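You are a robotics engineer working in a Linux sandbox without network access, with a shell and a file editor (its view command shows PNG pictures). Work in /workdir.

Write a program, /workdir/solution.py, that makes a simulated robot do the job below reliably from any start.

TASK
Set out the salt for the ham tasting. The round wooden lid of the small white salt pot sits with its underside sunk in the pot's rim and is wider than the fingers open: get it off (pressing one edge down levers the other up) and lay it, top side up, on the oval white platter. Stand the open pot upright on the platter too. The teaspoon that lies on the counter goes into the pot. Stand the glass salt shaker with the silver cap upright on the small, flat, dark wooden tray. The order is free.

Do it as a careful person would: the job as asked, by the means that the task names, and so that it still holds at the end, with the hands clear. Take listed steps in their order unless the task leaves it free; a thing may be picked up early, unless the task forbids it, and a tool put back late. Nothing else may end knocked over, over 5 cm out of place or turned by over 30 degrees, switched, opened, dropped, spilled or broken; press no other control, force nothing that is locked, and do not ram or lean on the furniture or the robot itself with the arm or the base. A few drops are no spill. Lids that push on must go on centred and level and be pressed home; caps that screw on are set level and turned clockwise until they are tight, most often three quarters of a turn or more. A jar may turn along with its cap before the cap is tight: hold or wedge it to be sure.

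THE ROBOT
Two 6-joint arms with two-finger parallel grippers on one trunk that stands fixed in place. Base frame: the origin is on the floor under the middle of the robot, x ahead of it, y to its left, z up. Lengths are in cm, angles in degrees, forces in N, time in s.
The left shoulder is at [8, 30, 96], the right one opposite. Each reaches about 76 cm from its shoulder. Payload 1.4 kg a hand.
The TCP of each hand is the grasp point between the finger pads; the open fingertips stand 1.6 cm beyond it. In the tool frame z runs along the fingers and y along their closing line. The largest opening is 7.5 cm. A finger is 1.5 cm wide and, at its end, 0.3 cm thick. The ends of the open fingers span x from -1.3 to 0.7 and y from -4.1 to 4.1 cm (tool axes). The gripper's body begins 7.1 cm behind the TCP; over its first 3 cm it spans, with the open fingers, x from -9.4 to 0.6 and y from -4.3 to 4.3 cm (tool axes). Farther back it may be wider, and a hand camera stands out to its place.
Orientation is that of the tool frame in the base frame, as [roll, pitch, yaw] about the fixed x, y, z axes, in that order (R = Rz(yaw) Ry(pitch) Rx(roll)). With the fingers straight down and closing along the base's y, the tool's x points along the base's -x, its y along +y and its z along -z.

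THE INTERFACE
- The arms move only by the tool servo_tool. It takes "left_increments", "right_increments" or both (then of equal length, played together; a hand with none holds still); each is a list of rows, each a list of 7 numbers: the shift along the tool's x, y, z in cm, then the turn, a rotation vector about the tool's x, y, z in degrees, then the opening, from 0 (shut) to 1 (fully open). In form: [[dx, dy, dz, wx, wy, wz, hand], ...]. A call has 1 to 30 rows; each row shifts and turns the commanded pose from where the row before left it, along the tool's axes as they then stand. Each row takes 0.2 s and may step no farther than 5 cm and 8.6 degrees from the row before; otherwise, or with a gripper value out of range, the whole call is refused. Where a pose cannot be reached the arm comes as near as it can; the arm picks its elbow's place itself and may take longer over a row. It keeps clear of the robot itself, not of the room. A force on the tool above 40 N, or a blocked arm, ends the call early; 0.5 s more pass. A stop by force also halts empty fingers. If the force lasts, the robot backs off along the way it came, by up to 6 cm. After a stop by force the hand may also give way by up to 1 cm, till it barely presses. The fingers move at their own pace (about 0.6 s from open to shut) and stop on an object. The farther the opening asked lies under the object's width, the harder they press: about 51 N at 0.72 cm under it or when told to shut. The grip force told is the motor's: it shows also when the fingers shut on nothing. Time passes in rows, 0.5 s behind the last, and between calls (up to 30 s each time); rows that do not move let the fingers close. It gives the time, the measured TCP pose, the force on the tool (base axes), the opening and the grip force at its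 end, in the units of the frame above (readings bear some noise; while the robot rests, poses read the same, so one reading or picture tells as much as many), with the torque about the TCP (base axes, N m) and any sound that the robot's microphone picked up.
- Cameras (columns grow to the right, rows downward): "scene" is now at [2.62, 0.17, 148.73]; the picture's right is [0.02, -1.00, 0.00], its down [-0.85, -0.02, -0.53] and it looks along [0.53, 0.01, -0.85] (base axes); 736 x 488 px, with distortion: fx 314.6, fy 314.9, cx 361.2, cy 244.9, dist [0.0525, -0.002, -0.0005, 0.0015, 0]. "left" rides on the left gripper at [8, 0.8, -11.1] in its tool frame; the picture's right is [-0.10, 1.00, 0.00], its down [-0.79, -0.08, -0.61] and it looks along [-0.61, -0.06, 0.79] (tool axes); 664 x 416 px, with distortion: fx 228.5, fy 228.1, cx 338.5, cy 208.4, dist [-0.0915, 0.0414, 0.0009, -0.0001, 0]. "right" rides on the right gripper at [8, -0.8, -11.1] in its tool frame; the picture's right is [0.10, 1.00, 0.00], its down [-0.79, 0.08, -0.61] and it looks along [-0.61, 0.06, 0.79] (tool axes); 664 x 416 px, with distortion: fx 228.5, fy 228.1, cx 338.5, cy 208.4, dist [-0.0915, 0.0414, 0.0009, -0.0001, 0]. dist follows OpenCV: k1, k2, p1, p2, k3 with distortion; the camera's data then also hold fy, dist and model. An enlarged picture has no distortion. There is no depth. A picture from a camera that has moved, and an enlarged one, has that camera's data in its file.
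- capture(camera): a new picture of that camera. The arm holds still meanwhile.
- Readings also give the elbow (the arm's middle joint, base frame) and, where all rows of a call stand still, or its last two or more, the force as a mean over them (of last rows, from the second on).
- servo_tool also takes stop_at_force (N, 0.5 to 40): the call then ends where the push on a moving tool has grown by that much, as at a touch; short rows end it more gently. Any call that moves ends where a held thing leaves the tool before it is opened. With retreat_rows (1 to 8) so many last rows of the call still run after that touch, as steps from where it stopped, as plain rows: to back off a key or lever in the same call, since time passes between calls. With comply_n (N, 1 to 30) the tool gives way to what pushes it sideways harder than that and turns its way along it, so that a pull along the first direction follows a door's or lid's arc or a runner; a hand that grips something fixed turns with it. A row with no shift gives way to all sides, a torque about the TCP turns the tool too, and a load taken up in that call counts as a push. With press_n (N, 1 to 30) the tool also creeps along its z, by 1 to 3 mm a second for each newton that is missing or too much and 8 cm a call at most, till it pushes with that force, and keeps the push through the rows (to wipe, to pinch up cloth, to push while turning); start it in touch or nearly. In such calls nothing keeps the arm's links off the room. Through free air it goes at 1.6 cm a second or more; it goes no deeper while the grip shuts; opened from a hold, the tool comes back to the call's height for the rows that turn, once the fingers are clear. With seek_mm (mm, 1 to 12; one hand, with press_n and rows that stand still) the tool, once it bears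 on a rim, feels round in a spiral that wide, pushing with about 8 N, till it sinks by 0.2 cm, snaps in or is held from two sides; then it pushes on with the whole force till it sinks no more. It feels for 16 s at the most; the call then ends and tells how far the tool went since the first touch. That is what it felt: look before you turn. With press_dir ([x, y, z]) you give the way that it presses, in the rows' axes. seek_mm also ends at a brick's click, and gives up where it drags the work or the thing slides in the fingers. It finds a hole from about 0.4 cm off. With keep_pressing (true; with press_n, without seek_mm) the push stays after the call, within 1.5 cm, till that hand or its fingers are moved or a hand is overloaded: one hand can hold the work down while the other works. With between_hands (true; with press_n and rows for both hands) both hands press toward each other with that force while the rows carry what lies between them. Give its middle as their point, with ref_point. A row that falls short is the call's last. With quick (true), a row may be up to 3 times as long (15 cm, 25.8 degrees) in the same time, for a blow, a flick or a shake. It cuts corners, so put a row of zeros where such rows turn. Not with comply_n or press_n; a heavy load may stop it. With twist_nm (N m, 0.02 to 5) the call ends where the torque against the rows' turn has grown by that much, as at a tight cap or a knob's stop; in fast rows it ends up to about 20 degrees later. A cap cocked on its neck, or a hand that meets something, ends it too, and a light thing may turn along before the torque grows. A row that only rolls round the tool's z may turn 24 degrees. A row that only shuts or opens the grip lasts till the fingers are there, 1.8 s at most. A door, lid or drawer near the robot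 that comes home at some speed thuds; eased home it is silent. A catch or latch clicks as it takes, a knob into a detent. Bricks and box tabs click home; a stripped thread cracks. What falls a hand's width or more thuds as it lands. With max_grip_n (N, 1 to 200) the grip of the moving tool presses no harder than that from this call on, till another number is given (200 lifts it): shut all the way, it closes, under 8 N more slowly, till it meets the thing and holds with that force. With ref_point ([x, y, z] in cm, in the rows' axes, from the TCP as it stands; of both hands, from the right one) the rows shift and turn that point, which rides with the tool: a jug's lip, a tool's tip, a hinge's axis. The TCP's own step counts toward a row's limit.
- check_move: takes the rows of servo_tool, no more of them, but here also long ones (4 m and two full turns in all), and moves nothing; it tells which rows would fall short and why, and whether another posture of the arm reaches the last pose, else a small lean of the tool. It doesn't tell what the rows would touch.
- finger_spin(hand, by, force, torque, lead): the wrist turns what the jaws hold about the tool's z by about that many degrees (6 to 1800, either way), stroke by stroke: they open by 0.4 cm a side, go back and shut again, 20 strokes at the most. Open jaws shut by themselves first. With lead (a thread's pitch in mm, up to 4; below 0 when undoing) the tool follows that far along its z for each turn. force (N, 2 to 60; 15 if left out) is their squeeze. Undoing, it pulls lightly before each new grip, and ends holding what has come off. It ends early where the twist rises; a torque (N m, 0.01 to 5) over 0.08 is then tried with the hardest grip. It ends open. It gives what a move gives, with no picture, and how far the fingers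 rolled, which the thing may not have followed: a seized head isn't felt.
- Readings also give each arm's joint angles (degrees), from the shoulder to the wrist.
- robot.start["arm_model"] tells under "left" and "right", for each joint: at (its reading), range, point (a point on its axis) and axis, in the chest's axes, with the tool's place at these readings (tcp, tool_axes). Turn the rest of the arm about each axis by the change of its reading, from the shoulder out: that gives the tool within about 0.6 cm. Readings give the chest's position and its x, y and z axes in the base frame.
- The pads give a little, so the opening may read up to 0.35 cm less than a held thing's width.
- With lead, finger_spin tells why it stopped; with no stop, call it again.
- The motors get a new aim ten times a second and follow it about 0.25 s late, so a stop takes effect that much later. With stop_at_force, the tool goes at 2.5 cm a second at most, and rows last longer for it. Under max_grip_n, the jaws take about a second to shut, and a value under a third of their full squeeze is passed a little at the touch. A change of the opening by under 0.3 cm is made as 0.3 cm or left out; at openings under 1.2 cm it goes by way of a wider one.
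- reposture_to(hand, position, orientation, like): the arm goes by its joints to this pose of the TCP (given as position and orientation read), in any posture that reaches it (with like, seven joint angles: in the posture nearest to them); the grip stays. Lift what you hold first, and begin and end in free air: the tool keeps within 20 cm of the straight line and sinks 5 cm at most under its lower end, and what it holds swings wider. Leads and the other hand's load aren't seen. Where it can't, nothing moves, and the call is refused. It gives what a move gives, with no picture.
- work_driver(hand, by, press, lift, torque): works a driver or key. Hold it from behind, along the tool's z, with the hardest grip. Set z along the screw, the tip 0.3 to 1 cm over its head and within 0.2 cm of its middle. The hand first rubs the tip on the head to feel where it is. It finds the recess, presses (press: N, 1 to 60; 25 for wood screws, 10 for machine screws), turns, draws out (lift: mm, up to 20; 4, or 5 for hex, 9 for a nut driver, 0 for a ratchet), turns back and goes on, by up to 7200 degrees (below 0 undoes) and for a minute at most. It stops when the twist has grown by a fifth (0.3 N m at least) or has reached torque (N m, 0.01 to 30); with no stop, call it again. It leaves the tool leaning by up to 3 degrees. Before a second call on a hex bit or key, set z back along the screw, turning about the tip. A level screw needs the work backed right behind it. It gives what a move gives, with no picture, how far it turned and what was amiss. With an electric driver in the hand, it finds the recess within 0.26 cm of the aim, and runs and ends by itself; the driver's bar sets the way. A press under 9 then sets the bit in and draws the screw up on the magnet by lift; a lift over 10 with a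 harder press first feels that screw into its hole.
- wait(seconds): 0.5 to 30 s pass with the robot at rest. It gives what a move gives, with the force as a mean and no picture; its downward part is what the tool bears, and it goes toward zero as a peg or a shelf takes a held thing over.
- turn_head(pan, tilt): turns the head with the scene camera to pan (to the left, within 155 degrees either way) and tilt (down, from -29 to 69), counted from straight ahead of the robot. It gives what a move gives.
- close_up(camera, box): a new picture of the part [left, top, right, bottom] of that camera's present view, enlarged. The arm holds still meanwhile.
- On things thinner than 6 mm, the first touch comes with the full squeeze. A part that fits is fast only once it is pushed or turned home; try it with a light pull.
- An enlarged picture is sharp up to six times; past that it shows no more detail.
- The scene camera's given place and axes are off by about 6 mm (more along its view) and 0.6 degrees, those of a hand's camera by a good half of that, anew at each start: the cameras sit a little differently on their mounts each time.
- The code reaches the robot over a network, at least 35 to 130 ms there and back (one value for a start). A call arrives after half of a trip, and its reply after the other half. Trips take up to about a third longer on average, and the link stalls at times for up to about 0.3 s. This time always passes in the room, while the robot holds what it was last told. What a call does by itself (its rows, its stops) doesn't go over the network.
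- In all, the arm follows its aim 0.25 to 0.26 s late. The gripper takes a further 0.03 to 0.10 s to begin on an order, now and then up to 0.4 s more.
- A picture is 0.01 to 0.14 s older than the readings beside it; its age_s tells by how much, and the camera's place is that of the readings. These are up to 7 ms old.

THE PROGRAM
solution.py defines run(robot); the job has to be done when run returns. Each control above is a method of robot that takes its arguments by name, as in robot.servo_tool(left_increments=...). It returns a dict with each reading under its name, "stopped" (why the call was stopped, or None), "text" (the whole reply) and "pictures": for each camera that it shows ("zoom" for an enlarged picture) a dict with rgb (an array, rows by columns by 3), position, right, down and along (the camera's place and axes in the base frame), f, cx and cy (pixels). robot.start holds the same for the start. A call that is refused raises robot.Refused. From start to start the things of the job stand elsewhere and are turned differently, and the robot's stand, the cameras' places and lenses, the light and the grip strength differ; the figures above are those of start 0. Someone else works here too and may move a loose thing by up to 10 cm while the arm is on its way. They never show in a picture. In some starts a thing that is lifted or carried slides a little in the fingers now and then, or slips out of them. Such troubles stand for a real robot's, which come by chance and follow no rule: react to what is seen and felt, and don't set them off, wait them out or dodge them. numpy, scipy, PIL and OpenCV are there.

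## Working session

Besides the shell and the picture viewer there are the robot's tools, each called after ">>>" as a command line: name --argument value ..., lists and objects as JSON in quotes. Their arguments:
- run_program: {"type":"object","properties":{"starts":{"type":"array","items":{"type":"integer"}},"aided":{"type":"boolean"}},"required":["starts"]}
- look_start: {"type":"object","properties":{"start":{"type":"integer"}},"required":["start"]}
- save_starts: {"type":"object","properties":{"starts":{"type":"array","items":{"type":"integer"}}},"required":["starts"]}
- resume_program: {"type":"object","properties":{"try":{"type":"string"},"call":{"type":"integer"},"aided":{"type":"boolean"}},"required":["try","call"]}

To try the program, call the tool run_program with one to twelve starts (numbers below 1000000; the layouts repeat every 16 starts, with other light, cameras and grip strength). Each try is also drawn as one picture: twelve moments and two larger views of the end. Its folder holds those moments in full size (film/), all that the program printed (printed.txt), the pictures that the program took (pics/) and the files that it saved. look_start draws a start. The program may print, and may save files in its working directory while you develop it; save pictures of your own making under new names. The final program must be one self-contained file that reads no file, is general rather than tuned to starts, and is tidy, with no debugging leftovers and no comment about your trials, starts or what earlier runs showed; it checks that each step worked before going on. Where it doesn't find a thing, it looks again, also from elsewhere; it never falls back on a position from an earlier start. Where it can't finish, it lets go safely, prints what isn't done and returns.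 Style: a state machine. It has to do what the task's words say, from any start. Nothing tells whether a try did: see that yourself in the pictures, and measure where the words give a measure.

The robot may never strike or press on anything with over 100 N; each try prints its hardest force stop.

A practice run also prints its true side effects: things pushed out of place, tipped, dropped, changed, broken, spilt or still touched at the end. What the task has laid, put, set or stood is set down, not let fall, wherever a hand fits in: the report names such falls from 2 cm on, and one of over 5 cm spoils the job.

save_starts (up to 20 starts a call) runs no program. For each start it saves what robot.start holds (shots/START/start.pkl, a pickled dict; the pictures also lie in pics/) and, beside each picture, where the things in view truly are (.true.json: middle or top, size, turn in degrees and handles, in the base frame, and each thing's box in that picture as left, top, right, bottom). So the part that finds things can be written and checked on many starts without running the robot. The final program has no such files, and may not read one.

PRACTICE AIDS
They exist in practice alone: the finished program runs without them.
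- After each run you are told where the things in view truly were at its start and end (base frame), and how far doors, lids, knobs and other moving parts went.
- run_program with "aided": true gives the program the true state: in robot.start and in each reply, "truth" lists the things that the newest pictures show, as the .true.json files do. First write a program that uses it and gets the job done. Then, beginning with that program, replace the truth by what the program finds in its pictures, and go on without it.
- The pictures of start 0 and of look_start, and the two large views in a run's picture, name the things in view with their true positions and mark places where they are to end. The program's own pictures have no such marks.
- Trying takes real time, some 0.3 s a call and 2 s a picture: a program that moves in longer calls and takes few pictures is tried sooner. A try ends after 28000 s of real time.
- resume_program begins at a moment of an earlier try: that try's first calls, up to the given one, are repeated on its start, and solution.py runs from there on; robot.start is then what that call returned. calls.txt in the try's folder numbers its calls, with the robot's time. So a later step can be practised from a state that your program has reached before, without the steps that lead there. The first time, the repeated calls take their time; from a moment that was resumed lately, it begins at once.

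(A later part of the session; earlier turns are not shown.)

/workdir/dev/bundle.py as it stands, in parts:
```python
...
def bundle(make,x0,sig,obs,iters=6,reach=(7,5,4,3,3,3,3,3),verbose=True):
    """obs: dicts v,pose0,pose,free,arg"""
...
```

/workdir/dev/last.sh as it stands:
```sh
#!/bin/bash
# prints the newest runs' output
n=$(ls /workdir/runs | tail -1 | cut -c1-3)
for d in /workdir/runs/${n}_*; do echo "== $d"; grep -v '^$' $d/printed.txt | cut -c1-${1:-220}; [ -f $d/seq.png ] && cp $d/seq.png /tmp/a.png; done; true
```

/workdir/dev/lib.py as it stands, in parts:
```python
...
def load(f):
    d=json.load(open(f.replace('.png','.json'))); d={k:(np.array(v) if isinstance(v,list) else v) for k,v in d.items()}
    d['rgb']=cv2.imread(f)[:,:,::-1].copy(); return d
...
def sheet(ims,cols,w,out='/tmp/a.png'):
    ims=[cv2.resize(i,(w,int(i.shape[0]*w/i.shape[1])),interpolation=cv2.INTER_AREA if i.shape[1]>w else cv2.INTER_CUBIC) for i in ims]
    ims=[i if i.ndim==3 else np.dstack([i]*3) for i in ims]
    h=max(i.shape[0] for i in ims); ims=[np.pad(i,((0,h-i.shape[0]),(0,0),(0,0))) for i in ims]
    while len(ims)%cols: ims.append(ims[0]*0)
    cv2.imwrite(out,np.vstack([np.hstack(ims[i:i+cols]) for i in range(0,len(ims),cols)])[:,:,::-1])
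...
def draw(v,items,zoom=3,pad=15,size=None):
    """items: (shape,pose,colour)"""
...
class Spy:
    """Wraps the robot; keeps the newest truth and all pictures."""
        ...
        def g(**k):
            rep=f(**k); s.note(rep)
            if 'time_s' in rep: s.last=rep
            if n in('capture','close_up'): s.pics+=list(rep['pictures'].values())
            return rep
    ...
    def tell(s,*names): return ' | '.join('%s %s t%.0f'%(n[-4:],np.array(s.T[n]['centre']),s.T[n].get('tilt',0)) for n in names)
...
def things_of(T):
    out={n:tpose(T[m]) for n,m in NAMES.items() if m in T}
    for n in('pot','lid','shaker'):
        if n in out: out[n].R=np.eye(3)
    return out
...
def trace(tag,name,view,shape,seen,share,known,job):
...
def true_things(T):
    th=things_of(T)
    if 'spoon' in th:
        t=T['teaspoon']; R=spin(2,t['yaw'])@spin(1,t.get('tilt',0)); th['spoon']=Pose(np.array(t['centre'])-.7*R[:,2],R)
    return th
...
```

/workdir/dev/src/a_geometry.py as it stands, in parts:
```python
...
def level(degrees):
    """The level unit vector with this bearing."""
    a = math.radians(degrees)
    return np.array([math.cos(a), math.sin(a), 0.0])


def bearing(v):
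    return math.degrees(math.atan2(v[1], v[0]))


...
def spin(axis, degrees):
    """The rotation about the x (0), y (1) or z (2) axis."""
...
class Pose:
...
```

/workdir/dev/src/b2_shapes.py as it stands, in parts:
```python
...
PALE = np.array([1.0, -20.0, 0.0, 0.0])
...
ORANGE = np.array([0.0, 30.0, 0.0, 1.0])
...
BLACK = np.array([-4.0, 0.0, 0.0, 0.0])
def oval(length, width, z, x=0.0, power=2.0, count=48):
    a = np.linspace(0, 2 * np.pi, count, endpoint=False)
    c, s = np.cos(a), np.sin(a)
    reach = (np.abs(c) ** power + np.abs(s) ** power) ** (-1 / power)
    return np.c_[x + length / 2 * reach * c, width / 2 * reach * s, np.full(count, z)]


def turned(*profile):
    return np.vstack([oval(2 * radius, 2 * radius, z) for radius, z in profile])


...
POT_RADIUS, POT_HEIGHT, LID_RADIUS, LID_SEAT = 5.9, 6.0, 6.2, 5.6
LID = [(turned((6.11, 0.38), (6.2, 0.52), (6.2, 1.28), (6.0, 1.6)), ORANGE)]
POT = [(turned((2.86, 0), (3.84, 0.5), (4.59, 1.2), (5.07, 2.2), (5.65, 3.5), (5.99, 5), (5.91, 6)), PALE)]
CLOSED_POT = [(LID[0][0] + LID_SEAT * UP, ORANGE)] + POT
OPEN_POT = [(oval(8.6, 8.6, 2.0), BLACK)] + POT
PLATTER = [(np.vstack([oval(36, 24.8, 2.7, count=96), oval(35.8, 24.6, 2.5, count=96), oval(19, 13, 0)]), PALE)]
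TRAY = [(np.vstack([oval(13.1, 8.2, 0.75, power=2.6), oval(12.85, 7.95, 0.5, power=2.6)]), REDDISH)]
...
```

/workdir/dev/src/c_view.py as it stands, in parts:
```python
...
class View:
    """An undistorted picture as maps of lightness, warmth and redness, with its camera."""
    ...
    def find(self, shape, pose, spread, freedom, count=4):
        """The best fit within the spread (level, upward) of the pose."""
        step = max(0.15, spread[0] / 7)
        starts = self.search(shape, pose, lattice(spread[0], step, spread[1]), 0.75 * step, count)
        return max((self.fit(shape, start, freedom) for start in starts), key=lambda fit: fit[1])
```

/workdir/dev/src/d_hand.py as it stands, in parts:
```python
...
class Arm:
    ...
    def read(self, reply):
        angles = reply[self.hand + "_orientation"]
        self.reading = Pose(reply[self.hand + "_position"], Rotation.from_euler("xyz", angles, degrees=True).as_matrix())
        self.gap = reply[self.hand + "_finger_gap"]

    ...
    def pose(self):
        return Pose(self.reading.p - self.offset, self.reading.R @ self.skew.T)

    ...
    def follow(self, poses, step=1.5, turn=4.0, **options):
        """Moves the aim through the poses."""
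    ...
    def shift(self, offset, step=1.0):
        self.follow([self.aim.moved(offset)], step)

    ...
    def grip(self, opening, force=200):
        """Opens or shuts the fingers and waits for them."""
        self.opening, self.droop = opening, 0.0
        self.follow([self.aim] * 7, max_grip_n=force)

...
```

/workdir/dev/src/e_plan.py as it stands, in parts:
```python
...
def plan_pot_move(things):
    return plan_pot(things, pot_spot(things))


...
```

View /tmp/a.png

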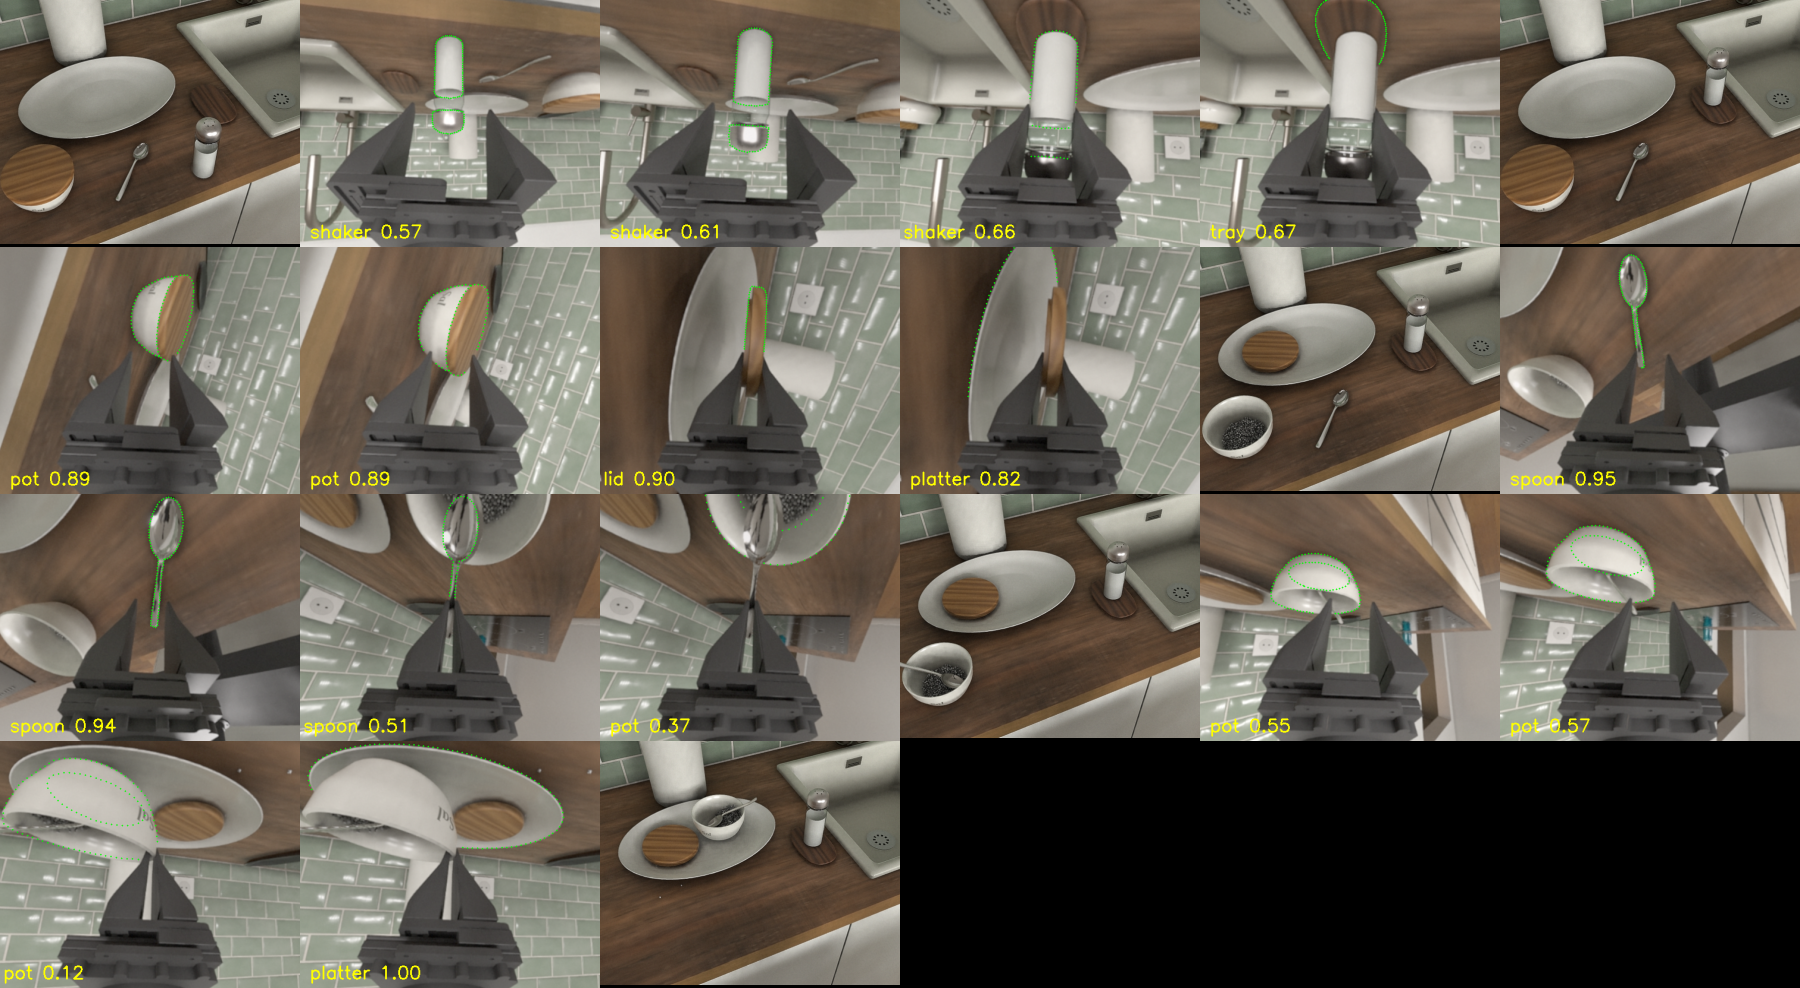

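```bash
cd /workdir/dev; cat >> lib.py <<'E'
def trace_of(r):
    D=pickle.load(open(glob.glob(f'/workdir/runs/{r}*/trace.pkl')[0] if '_' not in r else f'/workdir/runs/{r}/trace.pkl','rb'))
    for p in D['pics']: p['rgb']=cv2.imdecode(p['rgb'],1)
    return D
E
python - <<'E'
from lib import *
D=trace_of('015_start8'); R=D['recs']
S=[r for r in R if r['tag']=='survey']
sheet([D['pics'][S[-2]['pic']]['rgb'],D['pics'][S[-1]['pic']]['rgb'],D['pics'][R[-2]['pic']]['rgb'],D['pics'][[r for r in R if r.get('name')=='spoon'][-1]['pic']]['rgb']],2,800)
print(S[-1]['T']['teaspoon'],S[-1]['T']['salt bowl'],S[-1]['T'].keys())
E
```

```text
{'name': 'teaspoon', 'centre': [65.9, -23.7, 95.2], 'size': [14.0, 2.9, 1.4], 'yaw': 69.0, 'tilt': 36, 'foot_top_z': [90.5, 99.9], 'handles': [[65.4, -25.2, 96.3]]} {'name': 'salt bowl', 'centre': [66.0, -20.7, 93.6], 'size': [12.0, 11.7, 6.0], 'yaw': -121.0, 'tilt': 0, 'foot_top_z': [90.6, 96.7]} dict_keys(['salt bowl lid', 'serving platter', 'teaspoon', 'salt bowl', 'salt shaker', 'mill tray', 'salt shaker cap', 'hob four zone key', 'hob three zone key', 'hob top drawer', 'hob two zone key', 'hob one zone key', 'hob plus key', 'hob minus key', 'hob power key', 'big kitchen roll', 'linen top drawer', 'spoon rest'])
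```

View /tmp/a.png

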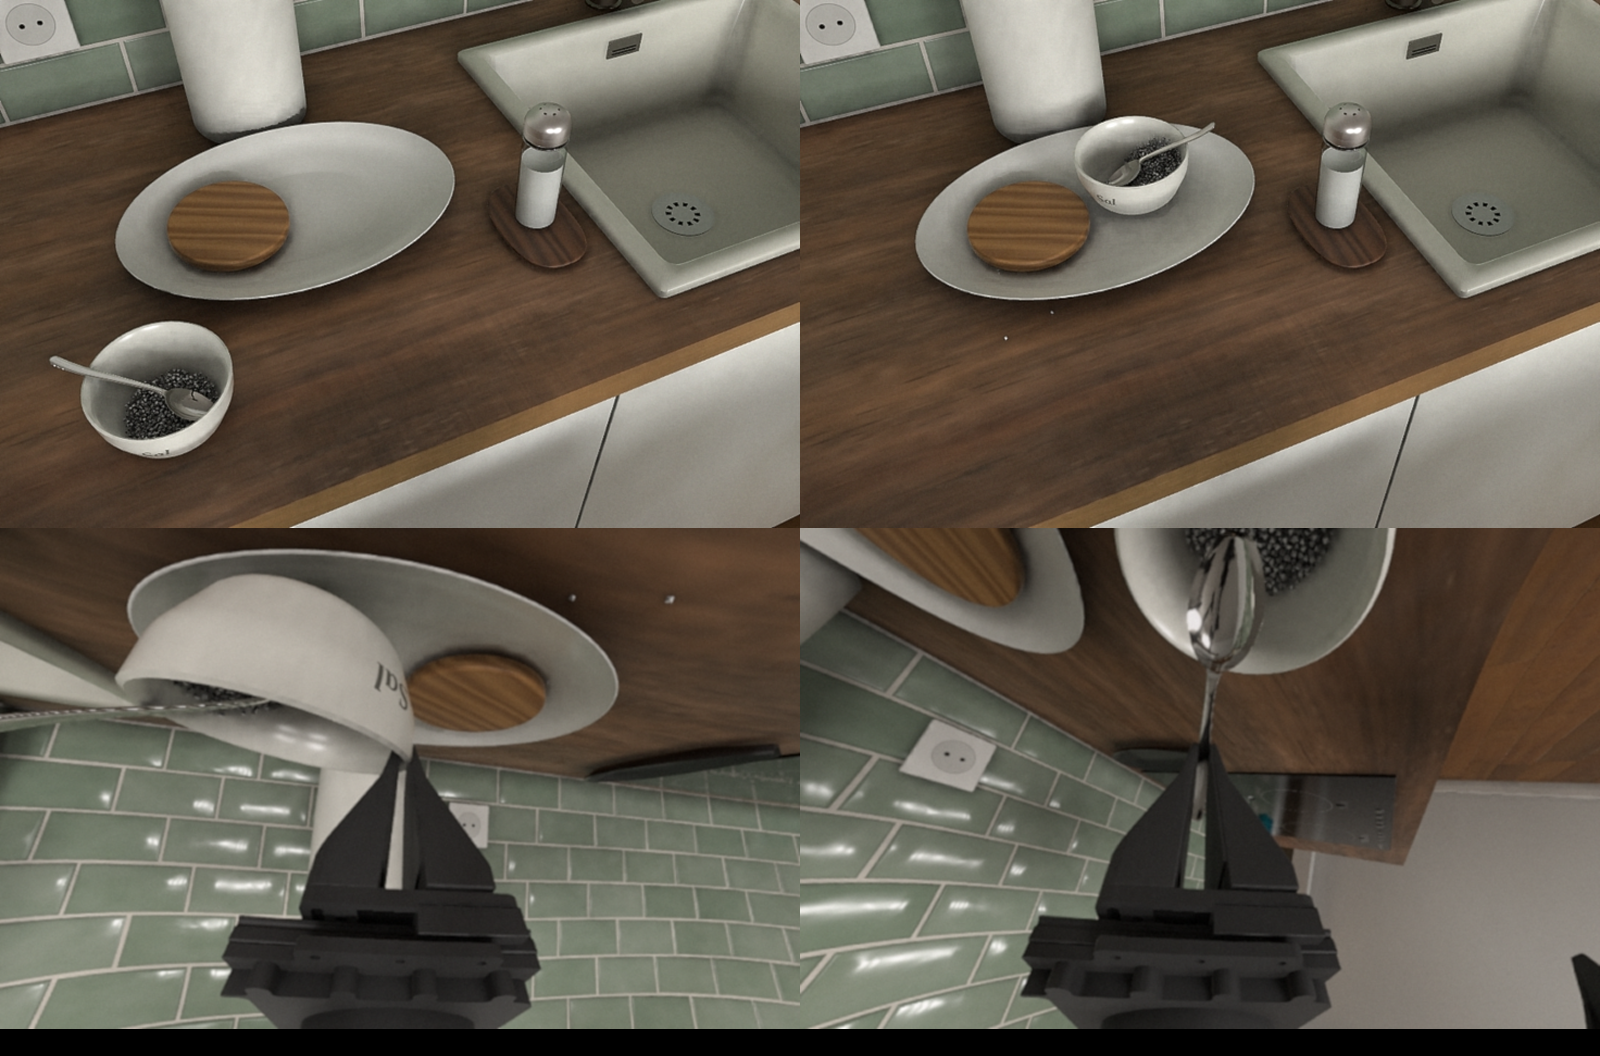

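```bash
cd /workdir/dev; python - <<'E'
s=open('src/b2_shapes.py').read()
s=s.replace("OPEN_POT = [(oval(8.6, 8.6, 2.0), BLACK)] + POT\n","")
s=s.replace("METAL =","WHITE = np.array([0.0, -20.0, 0.0, 6.0])\nMETAL =")
s=s.replace("(5.91, 6)), PALE)]","(5.91, 6)), WHITE)]")
s=s.replace("LID = [(turned((6.11, 0.38), (6.2, 0.52), (6.2, 1.28), (6.0, 1.6)), ORANGE)]","LID = [(turned((6.11, 0.38), (6.2, 0.52), (6.2, 1.28), (6.0, 1.6)), ORANGE), (turned((5.3, 0), (5.3, 0.4)), ORANGE)]")
s+='''

def open_pot(eye, radius=3.7, height=1.2, mouth=5.5):
    """The pot with as much of its dark salt as shows over the rim from the eye's place in the pot's frame."""
    def within(points, z, limit):
        crossing = eye + (points - eye) * (z - eye[2]) / (points[:, 2:] - eye[2])
        return points[np.linalg.norm(crossing[:, :2], axis=1) < limit]

    if eye[2] < POT_HEIGHT + 3:
        return POT
    salt = np.vstack([within(turned((radius, height)), POT_HEIGHT, mouth), within(turned((mouth, POT_HEIGHT)), height, radius)])
    return [(salt, BLACK)] + POT if len(salt) > 15 else POT


'''
open('src/b2_shapes.py','w').write(s)
E
cat > f5.py <<'E'
from bundle import *
D=trace_of('015_start8'); obs=[]
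for r in D['recs']:
    if r['tag']=='survey' and r['T']['salt bowl lid']['centre'][2]<95 or r['tag']=='sight' and r['name']=='pot' and r['gap']<1:
        v=View(D['pics'][r['pic']]); p0=things_of(r['T'])['pot']; hand=r['tag']!='survey'
        if hand: v.camera=Pose(*r['camera']); v.usable=np.unpackbits(r['usable']).reshape(v.usable.shape).astype(np.float32)
        eye=v.camera.p-p0.p; free=[1.5,1.5,1.5,4,4,4] if hand else [1,1,.8,.5,.5,0]
        p,q=v.find(open_pot(eye),p0,(2.4,.9),free); print(q,p.p-p0.p)
        obs.append(dict(v=v,pose0=p0,pose=p,free=free,arg=eye,hand=hand))
make=lambda x,eye:open_pot(eye,*x)
x=bundle(make,[3.7,1.2,5.5],[.5,.5,.2],obs,8)
for o in obs: print(o['v'].fit(make(x,o['arg']),o['pose'],o['free'])[1],o['pose'].p-o['pose0'].p)
sheet([draw(o['v'],[(make(x,o['arg']),o['pose'],(0,255,0))],size=350) for o in obs],4,350)
E
python f5.py
```

```text
0.89375 [ 0.51 -0.89 -0.28]
0.4589041095890411 [0.47 1.16 0.44]
0.89375 [ 0.62 -0.87 -0.42]
0.75625 [ 0.6  -0.9  -0.74]
0 med res 0.43 [3.71 1.12 5.54]
7 med res 0.32 [3.66 0.99 5.59]
0.9 [ 0.5  -0.89 -0.26]
0.47586206896551725 [0.48 1.15 0.44]
0.88125 [ 0.5  -0.89 -0.27]
0.775 [ 0.35 -0.81 -0.51]
```

View /tmp/a.png

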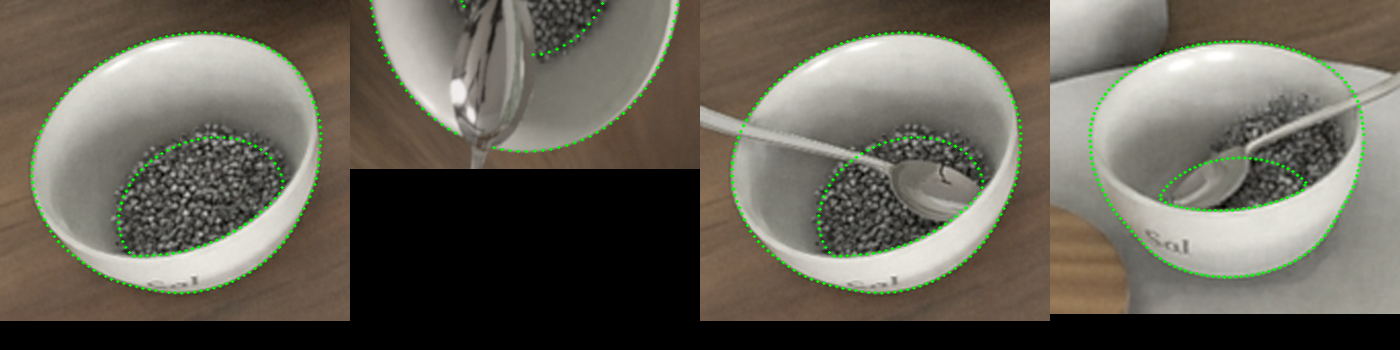

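```bash
cd /workdir/dev; ls ../runs/015_start8/film; awk 'NR>=112 && NR<=140' ../runs/015_start8/calls.txt | cut -c1-150; python - <<'E'
from lib import *
D=trace_of('015_start8'); R=D['recs']
S=[r for r in R if r['tag']=='survey'][-2]
print(S['T']['teaspoon']); th=true_things(S['T']); m,(h,g,p)=plan_pot_move(th); print(m,h,g.p,bearing(g.R[:,2]),p.p,bearing(p.R[:,2]),bearing(g.p-th['pot'].p),bearing(th['spoon']@[-7,0,0]-th['pot'].p))
f=sorted(glob.glob('/workdir/runs/015_start8/film/*.png'))
sheet([cv2.imread(x)[...,::-1] for x in f[8:12]]+[D['pics'][r['pic']]['rgb'] for r in R[-5:-3]],3,600)
E
```

```text
00_0s.png
01_17s.png
02_35s.png
03_57s.png
04_73s.png
05_89s.png
06_107s.png
07_129s.png
08_144s.png
09_177s.png
10_212s.png
11_232s.png
112 175.7 s servo_tool
113 175.8 s capture
114 177.4 s servo_tool
115 178.2 s servo_tool
116 179.1 s servo_tool
117 179.9 s servo_tool
118 180.0 s capture
119 181.7 s servo_tool
120 182.5 s servo_tool
121 183.3 s servo_tool
122 184.2 s servo_tool
123 185.8 s servo_tool
124 186.6 s servo_tool
125 187.7 s servo_tool
126 190.1 s servo_tool
127 193.4 s servo_tool
128 194.4 s servo_tool
129 195.3 s servo_tool
130 200.3 s servo_tool
131 201.1 s servo_tool
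132 201.9 s servo_tool
133 202.0 s capture
134 204.8 s servo_tool
135 205.9 s servo_tool
136 206.9 s servo_tool
137 207.8 s servo_tool
138 208.6 s servo_tool
139 209.5 s servo_tool
140 210.7 s servo_tool
{'name': 'teaspoon', 'centre': [46.0, 3.6, 94.8], 'size': [14.0, 2.9, 1.4], 'yaw': -122.0, 'tilt': 28, 'foot_top_z': [90.9, 98.7], 'handles': [[46.9, 5.1, 95.7]]}
0.4721988244515246 right [41.57  6.05 94.9 ] 39.033123284554954 [ 63.67 -15.66  95.5 ] 8.554710685247937 129.03312328455496 59.62299944988107
```

View /tmp/a.png

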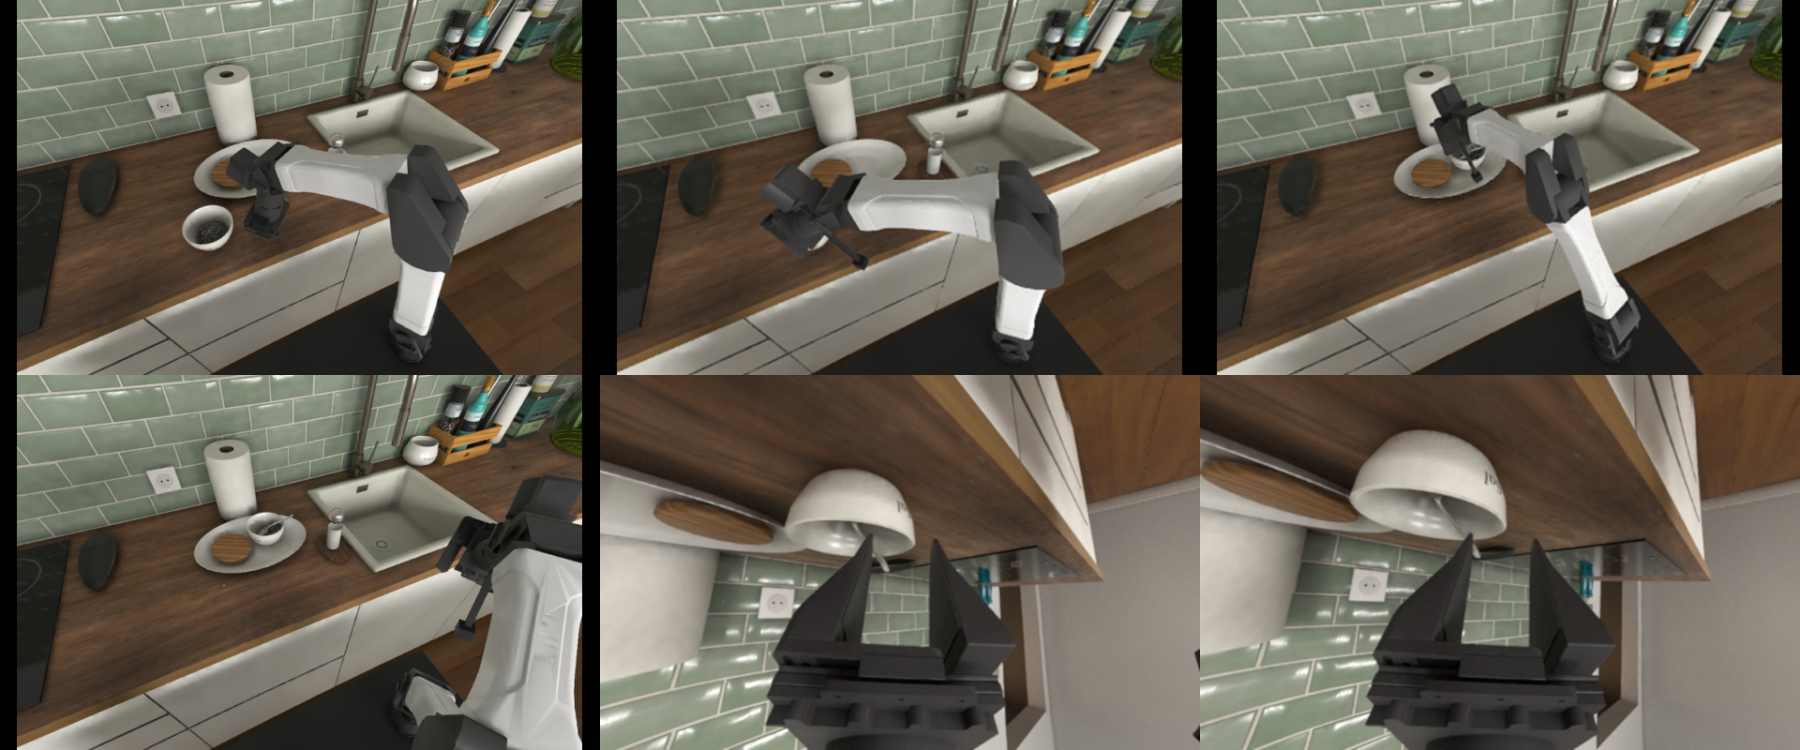

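```bash
cd /workdir; cat > solution.py <<'E'
import sys; sys.path.insert(0,'/workdir/dev')
from lib import *
def run(robot):
    robot=Spy(robot); a=Arm(robot,'right'); a.opening=4; ims=[]
    def snap(tag):
        p=robot.capture(camera='right')['pictures']['right']; ims.append(p['rgb'][:300,60:420][::-1,::-1]); T=robot.T
        print(tag,'t',robot.last['time_s'],a.pose.p,'gap',a.gap,robot.tell('salt bowl','teaspoon'),T['teaspoon']['yaw'],T['salt bowl']['yaw'])
    snap('before'); a.grip(0); snap('shut')
    for i in range(5): a.shift(1.6*UP,.8); snap('up')
    for i in range(3): a.follow([Pose(a.aim.p+[3,-5,0],spin(2,-8)@a.aim.R)],2,6); snap('side')
    sheet(ims,5,360,'seq.png'); print('\n'*3000)
E
```

```text
(no output)
```

>>> resume_program --try "015_start8" --call 125 --aided true

```text
start 8: the program ran to its end; ended at 200 s after 19 calls; force stops 0; side effects: salt bowl is still touched; picture: runs/016_start8/film.png
truly, at the start (base frame, cm): salt bowl lid middle [45.0, 1.6, 96.4], turned -90.0 degrees; serving platter middle [64.5, -15.4, 91.4], turned -90.0 degrees; teaspoon middle [43.0, -14.8, 90.7], turned -45.0 degrees; salt bowl middle [45.0, 1.6, 93.0], turned -90.0 degrees; salt shaker middle [37.8, -27.6, 96.1], turned 64.0 degrees; mill tray middle [53.0, -38.4, 90.4], turned 0.0 degrees; salt shaker cap middle [37.8, -27.6, 102.6], turned 64.0 degrees; hob four zone key middle [40.8, 53.8, 90.6], slid to -0.0 (shut 0.0, open 0.2); hob three zone key middle [40.8, 57.8, 90.6], slid to -0.0 (shut 0.0, open 0.2); hob top drawer middle [54.3, 67.0, 71.1], slid to 0.0 (shut 0.0, open 41.0)
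truly, at the end (base frame, cm): salt bowl lid middle [64.9, -8.7, 91.6], turned -112.0 degrees; serving platter middle [64.5, -15.4, 91.4], turned -90.0 degrees; salt bowl middle [50.9, -13.2, 96.8], turned -113.0 degrees; hob four zone key middle [40.8, 53.8, 90.6], slid to -0.0 (shut 0.0, open 0.2); hob three zone key middle [40.8, 57.8, 90.6], slid to -0.0 (shut 0.0, open 0.2); salt shaker cap middle [53.7, -38.6, 103.5], turned 50.0 degrees; big kitchen roll middle [85.0, -16.4, 101.4], turned -90.0 degrees; linen top drawer middle [51.9, -8.5, 58.0], slid to 0.0 (shut 0.0, open 41.0)
truly, parts that move: hob four zone key slides from 0 (shut) to 2 (open) mm: -0 at the start, -0 to -0 on the way, -0 at the end; hob three zone key slides from 0 (shut) to 2 (open) mm: -0 at the start, -0 to -0 on the way, -0 at the end; hob top drawer slides from 0 (shut) to 410 (open) mm: 0 at the start, 0 to 0 on the way, 0 at the end; linen top drawer slides from 0 (shut) to 410 (open) mm: 0 at the start, 0 to 0 on the way, 0 at the end; hob two zone key slides from 0 (shut) to 2 (open) mm: -0 at the start, -0 to -0 on the way, -0 at the end; hob one zone key slides from 0 (shut) to 2 (open) mm: -0 at the start, -0 to -0 on the way, -0 at the end
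```

```bash
cd /workdir; dev/last.sh
```

```text
== /workdir/runs/016_start8
before t 187.7 [41.24  7.15 96.52] gap 3.99 bowl [45.1  1.7 93. ] t0 | poon [46.   3.6 94.8] t28 -122.0 -91.0
shut t 190.2 [41.64  7.11 97.09] gap 0.51 bowl [45.1  2.  93.2] t4 | poon [46.4  3.6 95. ] t30 -126.0 -92.0
up t 191.4 [41.23  6.88 97.25] gap 0.51 bowl [44.6  1.8 93.3] t5 | poon [45.9  3.4 95. ] t28 -127.0 -92.0
up t 192.7 [40.41  6.5  97.44] gap 0.51 bowl [43.6  1.2 93.4] t7 | poon [45.   2.9 95.1] t26 -128.0 -93.0
up t 193.8 [40.49  6.58 98.91] gap 0.51 bowl [43.7  1.4 94.8] t7 | poon [45.1  3.1 96.5] t26 -128.0 -92.0
up t 194.9 [ 40.53   6.61 100.47] gap 0.51 bowl [43.7  1.5 96.4] t7 | poon [45.1  3.1 98. ] t26 -128.0 -92.0
up t 196.1 [ 40.57   6.7  102.24] gap 0.51 bowl [43.8  1.6 98.1] t7 | poon [45.2  3.2 99.8] t26 -128.0 -92.0
side t 197.4 [ 43.51   2.   101.6 ] gap 1.26 bowl [45.1 -1.  94.3] t43 | poon [48.9 -2.5 94.1] t45 -173.0 -105.0
side t 198.8 [ 46.51  -2.68 101.73] gap 0.39 bowl [48.7 -7.9 96.7] t8 | poon [ 56.4 -15.5  92.6] t22 169.0 -105.0
side t 200.1 [ 49.31  -7.73 101.74] gap 0.39 bowl [ 50.9 -13.2  96.8] t7 | poon [ 60.  -16.5  91.8] t5 -169.0 -113.0
```

View /tmp/a.png

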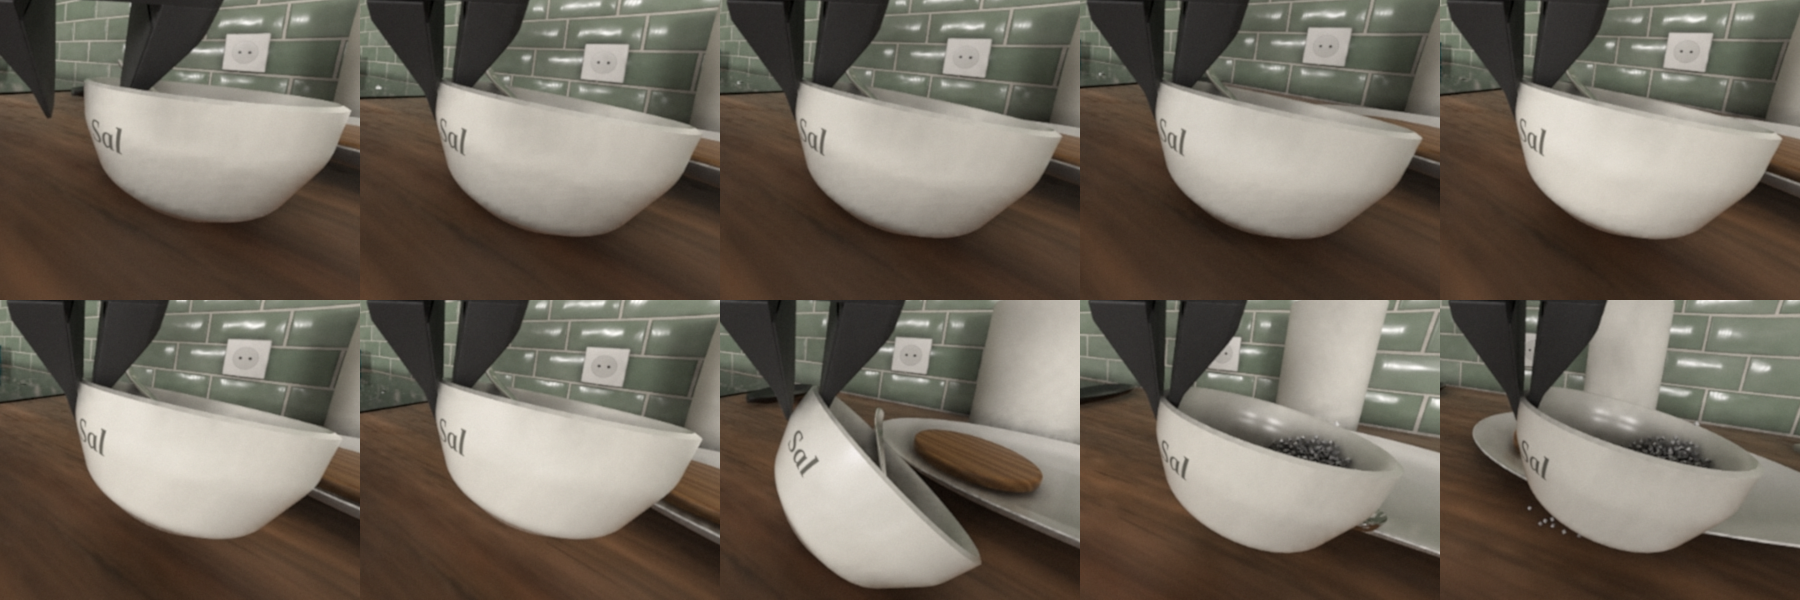

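```bash
cd /workdir; cat > solution.py <<'E'
import sys; sys.path.insert(0,'/workdir/dev')
from lib import *
def run(robot):
    robot=Spy(robot); a=Arm(robot,'right'); a.opening=4; ims=[]
    def snap(tag):
        T=robot.T; L=robot.last
        print(tag,'t',L['time_s'],a.pose.p,'gap',a.gap,'grip',L['right_grasp_force'],'F',L['right_wrist_force'],robot.tell('salt bowl'))
    a.follow([Pose(a.aim.p-1.3*UP+.2*level(-51),spin(2,39)@spin(0,-0)@spin(2,-39)@a.aim.R)]); snap('deeper')
    a.grip(0); snap('shut')
    a.shift(4*UP,.8); snap('up')
    for i in range(3): a.shift(1.2*UP,1.3); snap('up')
    for i in range(14): a.follow([Pose(a.aim.p+[.5,-1,0],spin(2,-1.5)@a.aim.R)],2,6); snap('side')
    print('\n'*3000)
E
```

```text
(no output)
```

>>> resume_program --try "015_start8" --call 125 --aided true

```text
start 8: the program ran to its end; ended at 207 s after 20 calls; force stops 0; side effects: salt bowl is still touched; picture: runs/017_start8/film.png
truly, at the start (base frame, cm): salt bowl lid middle [45.0, 1.6, 96.4], turned -90.0 degrees; serving platter middle [64.5, -15.4, 91.4], turned -90.0 degrees; teaspoon middle [43.0, -14.8, 90.7], turned -45.0 degrees; salt bowl middle [45.0, 1.6, 93.0], turned -90.0 degrees; salt shaker middle [37.8, -27.6, 96.1], turned 64.0 degrees; mill tray middle [53.0, -38.4, 90.4], turned 0.0 degrees; salt shaker cap middle [37.8, -27.6, 102.6], turned 64.0 degrees; hob four zone key middle [40.8, 53.8, 90.6], slid to -0.0 (shut 0.0, open 0.2); hob three zone key middle [40.8, 57.8, 90.6], slid to -0.0 (shut 0.0, open 0.2); hob top drawer middle [54.3, 67.0, 71.1], slid to 0.0 (shut 0.0, open 41.0)
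truly, at the end (base frame, cm): salt bowl lid middle [64.9, -8.7, 91.6], turned -112.0 degrees; serving platter middle [64.5, -15.4, 91.4], turned -90.0 degrees; teaspoon middle [50.6, -10.9, 99.2], turned -149.0 degrees; salt bowl middle [48.8, -12.1, 97.4], turned -115.0 degrees; salt shaker middle [53.7, -38.6, 97.0], turned 50.0 degrees; hob four zone key middle [40.8, 53.8, 90.6], slid to -0.0 (shut 0.0, open 0.2); hob three zone key middle [40.8, 57.8, 90.6], slid to -0.0 (shut 0.0, open 0.2); hob two zone key middle [40.8, 61.8, 90.6], slid to -0.0 (shut 0.0, open 0.2); salt shaker cap middle [53.7, -38.6, 103.5], turned 50.0 degrees; hob one zone key middle [40.8, 65.8, 90.6], slid to -0.0 (shut 0.0, open 0.2); hob plus key middle [40.8, 71.8, 90.6], slid to -0.0 (shut 0.0, open 0.2); big kitchen roll middle [85.0, -16.4, 101.4], turned -90.0 degrees; hob minus key middle [40.8, 75.8, 90.6], slid to -0.0 (shut 0.0, open 0.2); linen top drawer middle [51.9, -8.5, 58.0], slid to 0.0 (shut 0.0, open 41.0)
truly, parts that move: hob four zone key slides from 0 (shut) to 2 (open) mm: -0 at the start, -0 to -0 on the way, -0 at the end; hob three zone key slides from 0 (shut) to 2 (open) mm: -0 at the start, -0 to -0 on the way, -0 at the end; hob top drawer slides from 0 (shut) to 410 (open) mm: 0 at the start, 0 to 0 on the way, 0 at the end; hob two zone key slides from 0 (shut) to 2 (open) mm: -0 at the start, -0 to -0 on the way, -0 at the end; hob one zone key slides from 0 (shut) to 2 (open) mm: -0 at the start, -0 to -0 on the way, -0 at the end; hob plus key slides from 0 (shut) to 2 (open) mm: -0 at the start, -0 to -0 on the way, -0 at the end; hob minus key slides from 0 (shut) to 2 (open) mm: -0 at the start, -0 to -0 on the way, -0 at the end; linen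 top drawer slides from 0 (shut) to 410 (open) mm: 0 at the start, 0 to 0 on the way, 0 at the end
```

```bash
cd /workdir; dev/last.sh
```

```text
== /workdir/runs/017_start8
deeper t 188.5 [41.24  7.13 95.14] gap 3.99 grip 0.1 F [0.1, 2.5, 3.0] bowl [45.1  1.7 93. ] t0
shut t 191.0 [41.9   7.09 95.77] gap 0.9 grip 50.9 F [-0.2, -0.7, 3.5] bowl [45.2  2.1 93.3] t5
up t 192.6 [40.55  6.27 96.45] gap 0.87 grip 51.2 F [-3.1, -3.6, -5.1] bowl [43.5  1.3 93.7] t8
up t 193.4 [40.59  6.41 97.53] gap 0.87 grip 50.6 F [-1.7, -1.9, -5.1] bowl [43.6  1.4 94.7] t8
up t 194.2 [40.6   6.41 98.44] gap 0.87 grip 51.1 F [-1.2, -2.3, -5.9] bowl [43.6  1.4 95.6] t8
up t 195.0 [40.66  6.46 99.63] gap 0.87 grip 51.3 F [-1.0, -0.6, -5.9] bowl [43.6  1.5 96.8] t8
side t 195.9 [41.06  5.98 99.63] gap 0.87 grip 51.7 F [1.5, 4.4, -2.7] bowl [43.9  1.1 96.8] t8
side t 196.8 [41.54  4.93 99.7 ] gap 0.87 grip 51.0 F [-0.9, -1.2, -4.8] bowl [44.2  0.  96.9] t8
side t 197.6 [42.01  3.93 99.77] gap 0.87 grip 51.2 F [4.1, 5.6, -1.6] bowl [44.6 -1.1 97. ] t8
side t 198.4 [42.48  3.04 99.71] gap 0.87 grip 51.2 F [4.5, 4.6, -1.9] bowl [44.9 -2.  97. ] t8
side t 199.2 [43.04  2.   99.81] gap 0.87 grip 50.5 F [3.5, 2.8, -3.0] bowl [45.4 -3.1 97. ] t8
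side t 200.1 [43.58  1.03 99.92] gap 0.87 grip 50.9 F [3.2, 5.3, 1.3] bowl [45.8 -4.  97.2] t9
side t 200.9 [44.02  0.01 99.9 ] gap 0.87 grip 51.6 F [6.4, 5.4, -0.2] bowl [46.1 -5.1 97.2] t8
side t 201.7 [44.55 -0.9  99.94] gap 0.87 grip 50.4 F [3.5, 5.3, -2.0] bowl [46.5 -6.  97.2] t8
side t 202.7 [45.1  -2.   99.97] gap 0.87 grip 51.3 F [6.2, 7.0, -1.4] bowl [46.9 -7.2 97.3] t8
side t 203.5 [45.67 -2.9  99.96] gap 0.87 grip 50.6 F [3.1, 2.9, -2.2] bowl [47.4 -8.1 97.3] t8
side t 204.3 [46.18 -3.82 99.94] gap 0.87 grip 51.7 F [6.5, 5.6, -0.4] bowl [47.8 -9.  97.3] t8
side t 205.2 [46.48 -4.83 99.89] gap 0.87 grip 51.6 F [0.0, 1.6, -4.3] bowl [ 48.  -10.   97.3] t8
side t 206.1 [47.01 -5.78 99.93] gap 0.87 grip 51.3 F [3.6, 1.9, -1.8] bowl [ 48.4 -11.   97.3] t8
side t 206.9 [ 47.58  -6.79 100.03] gap 0.87 grip 51.0 F [2.7, 2.1, -1.9] bowl [ 48.8 -12.1  97.4] t8
```

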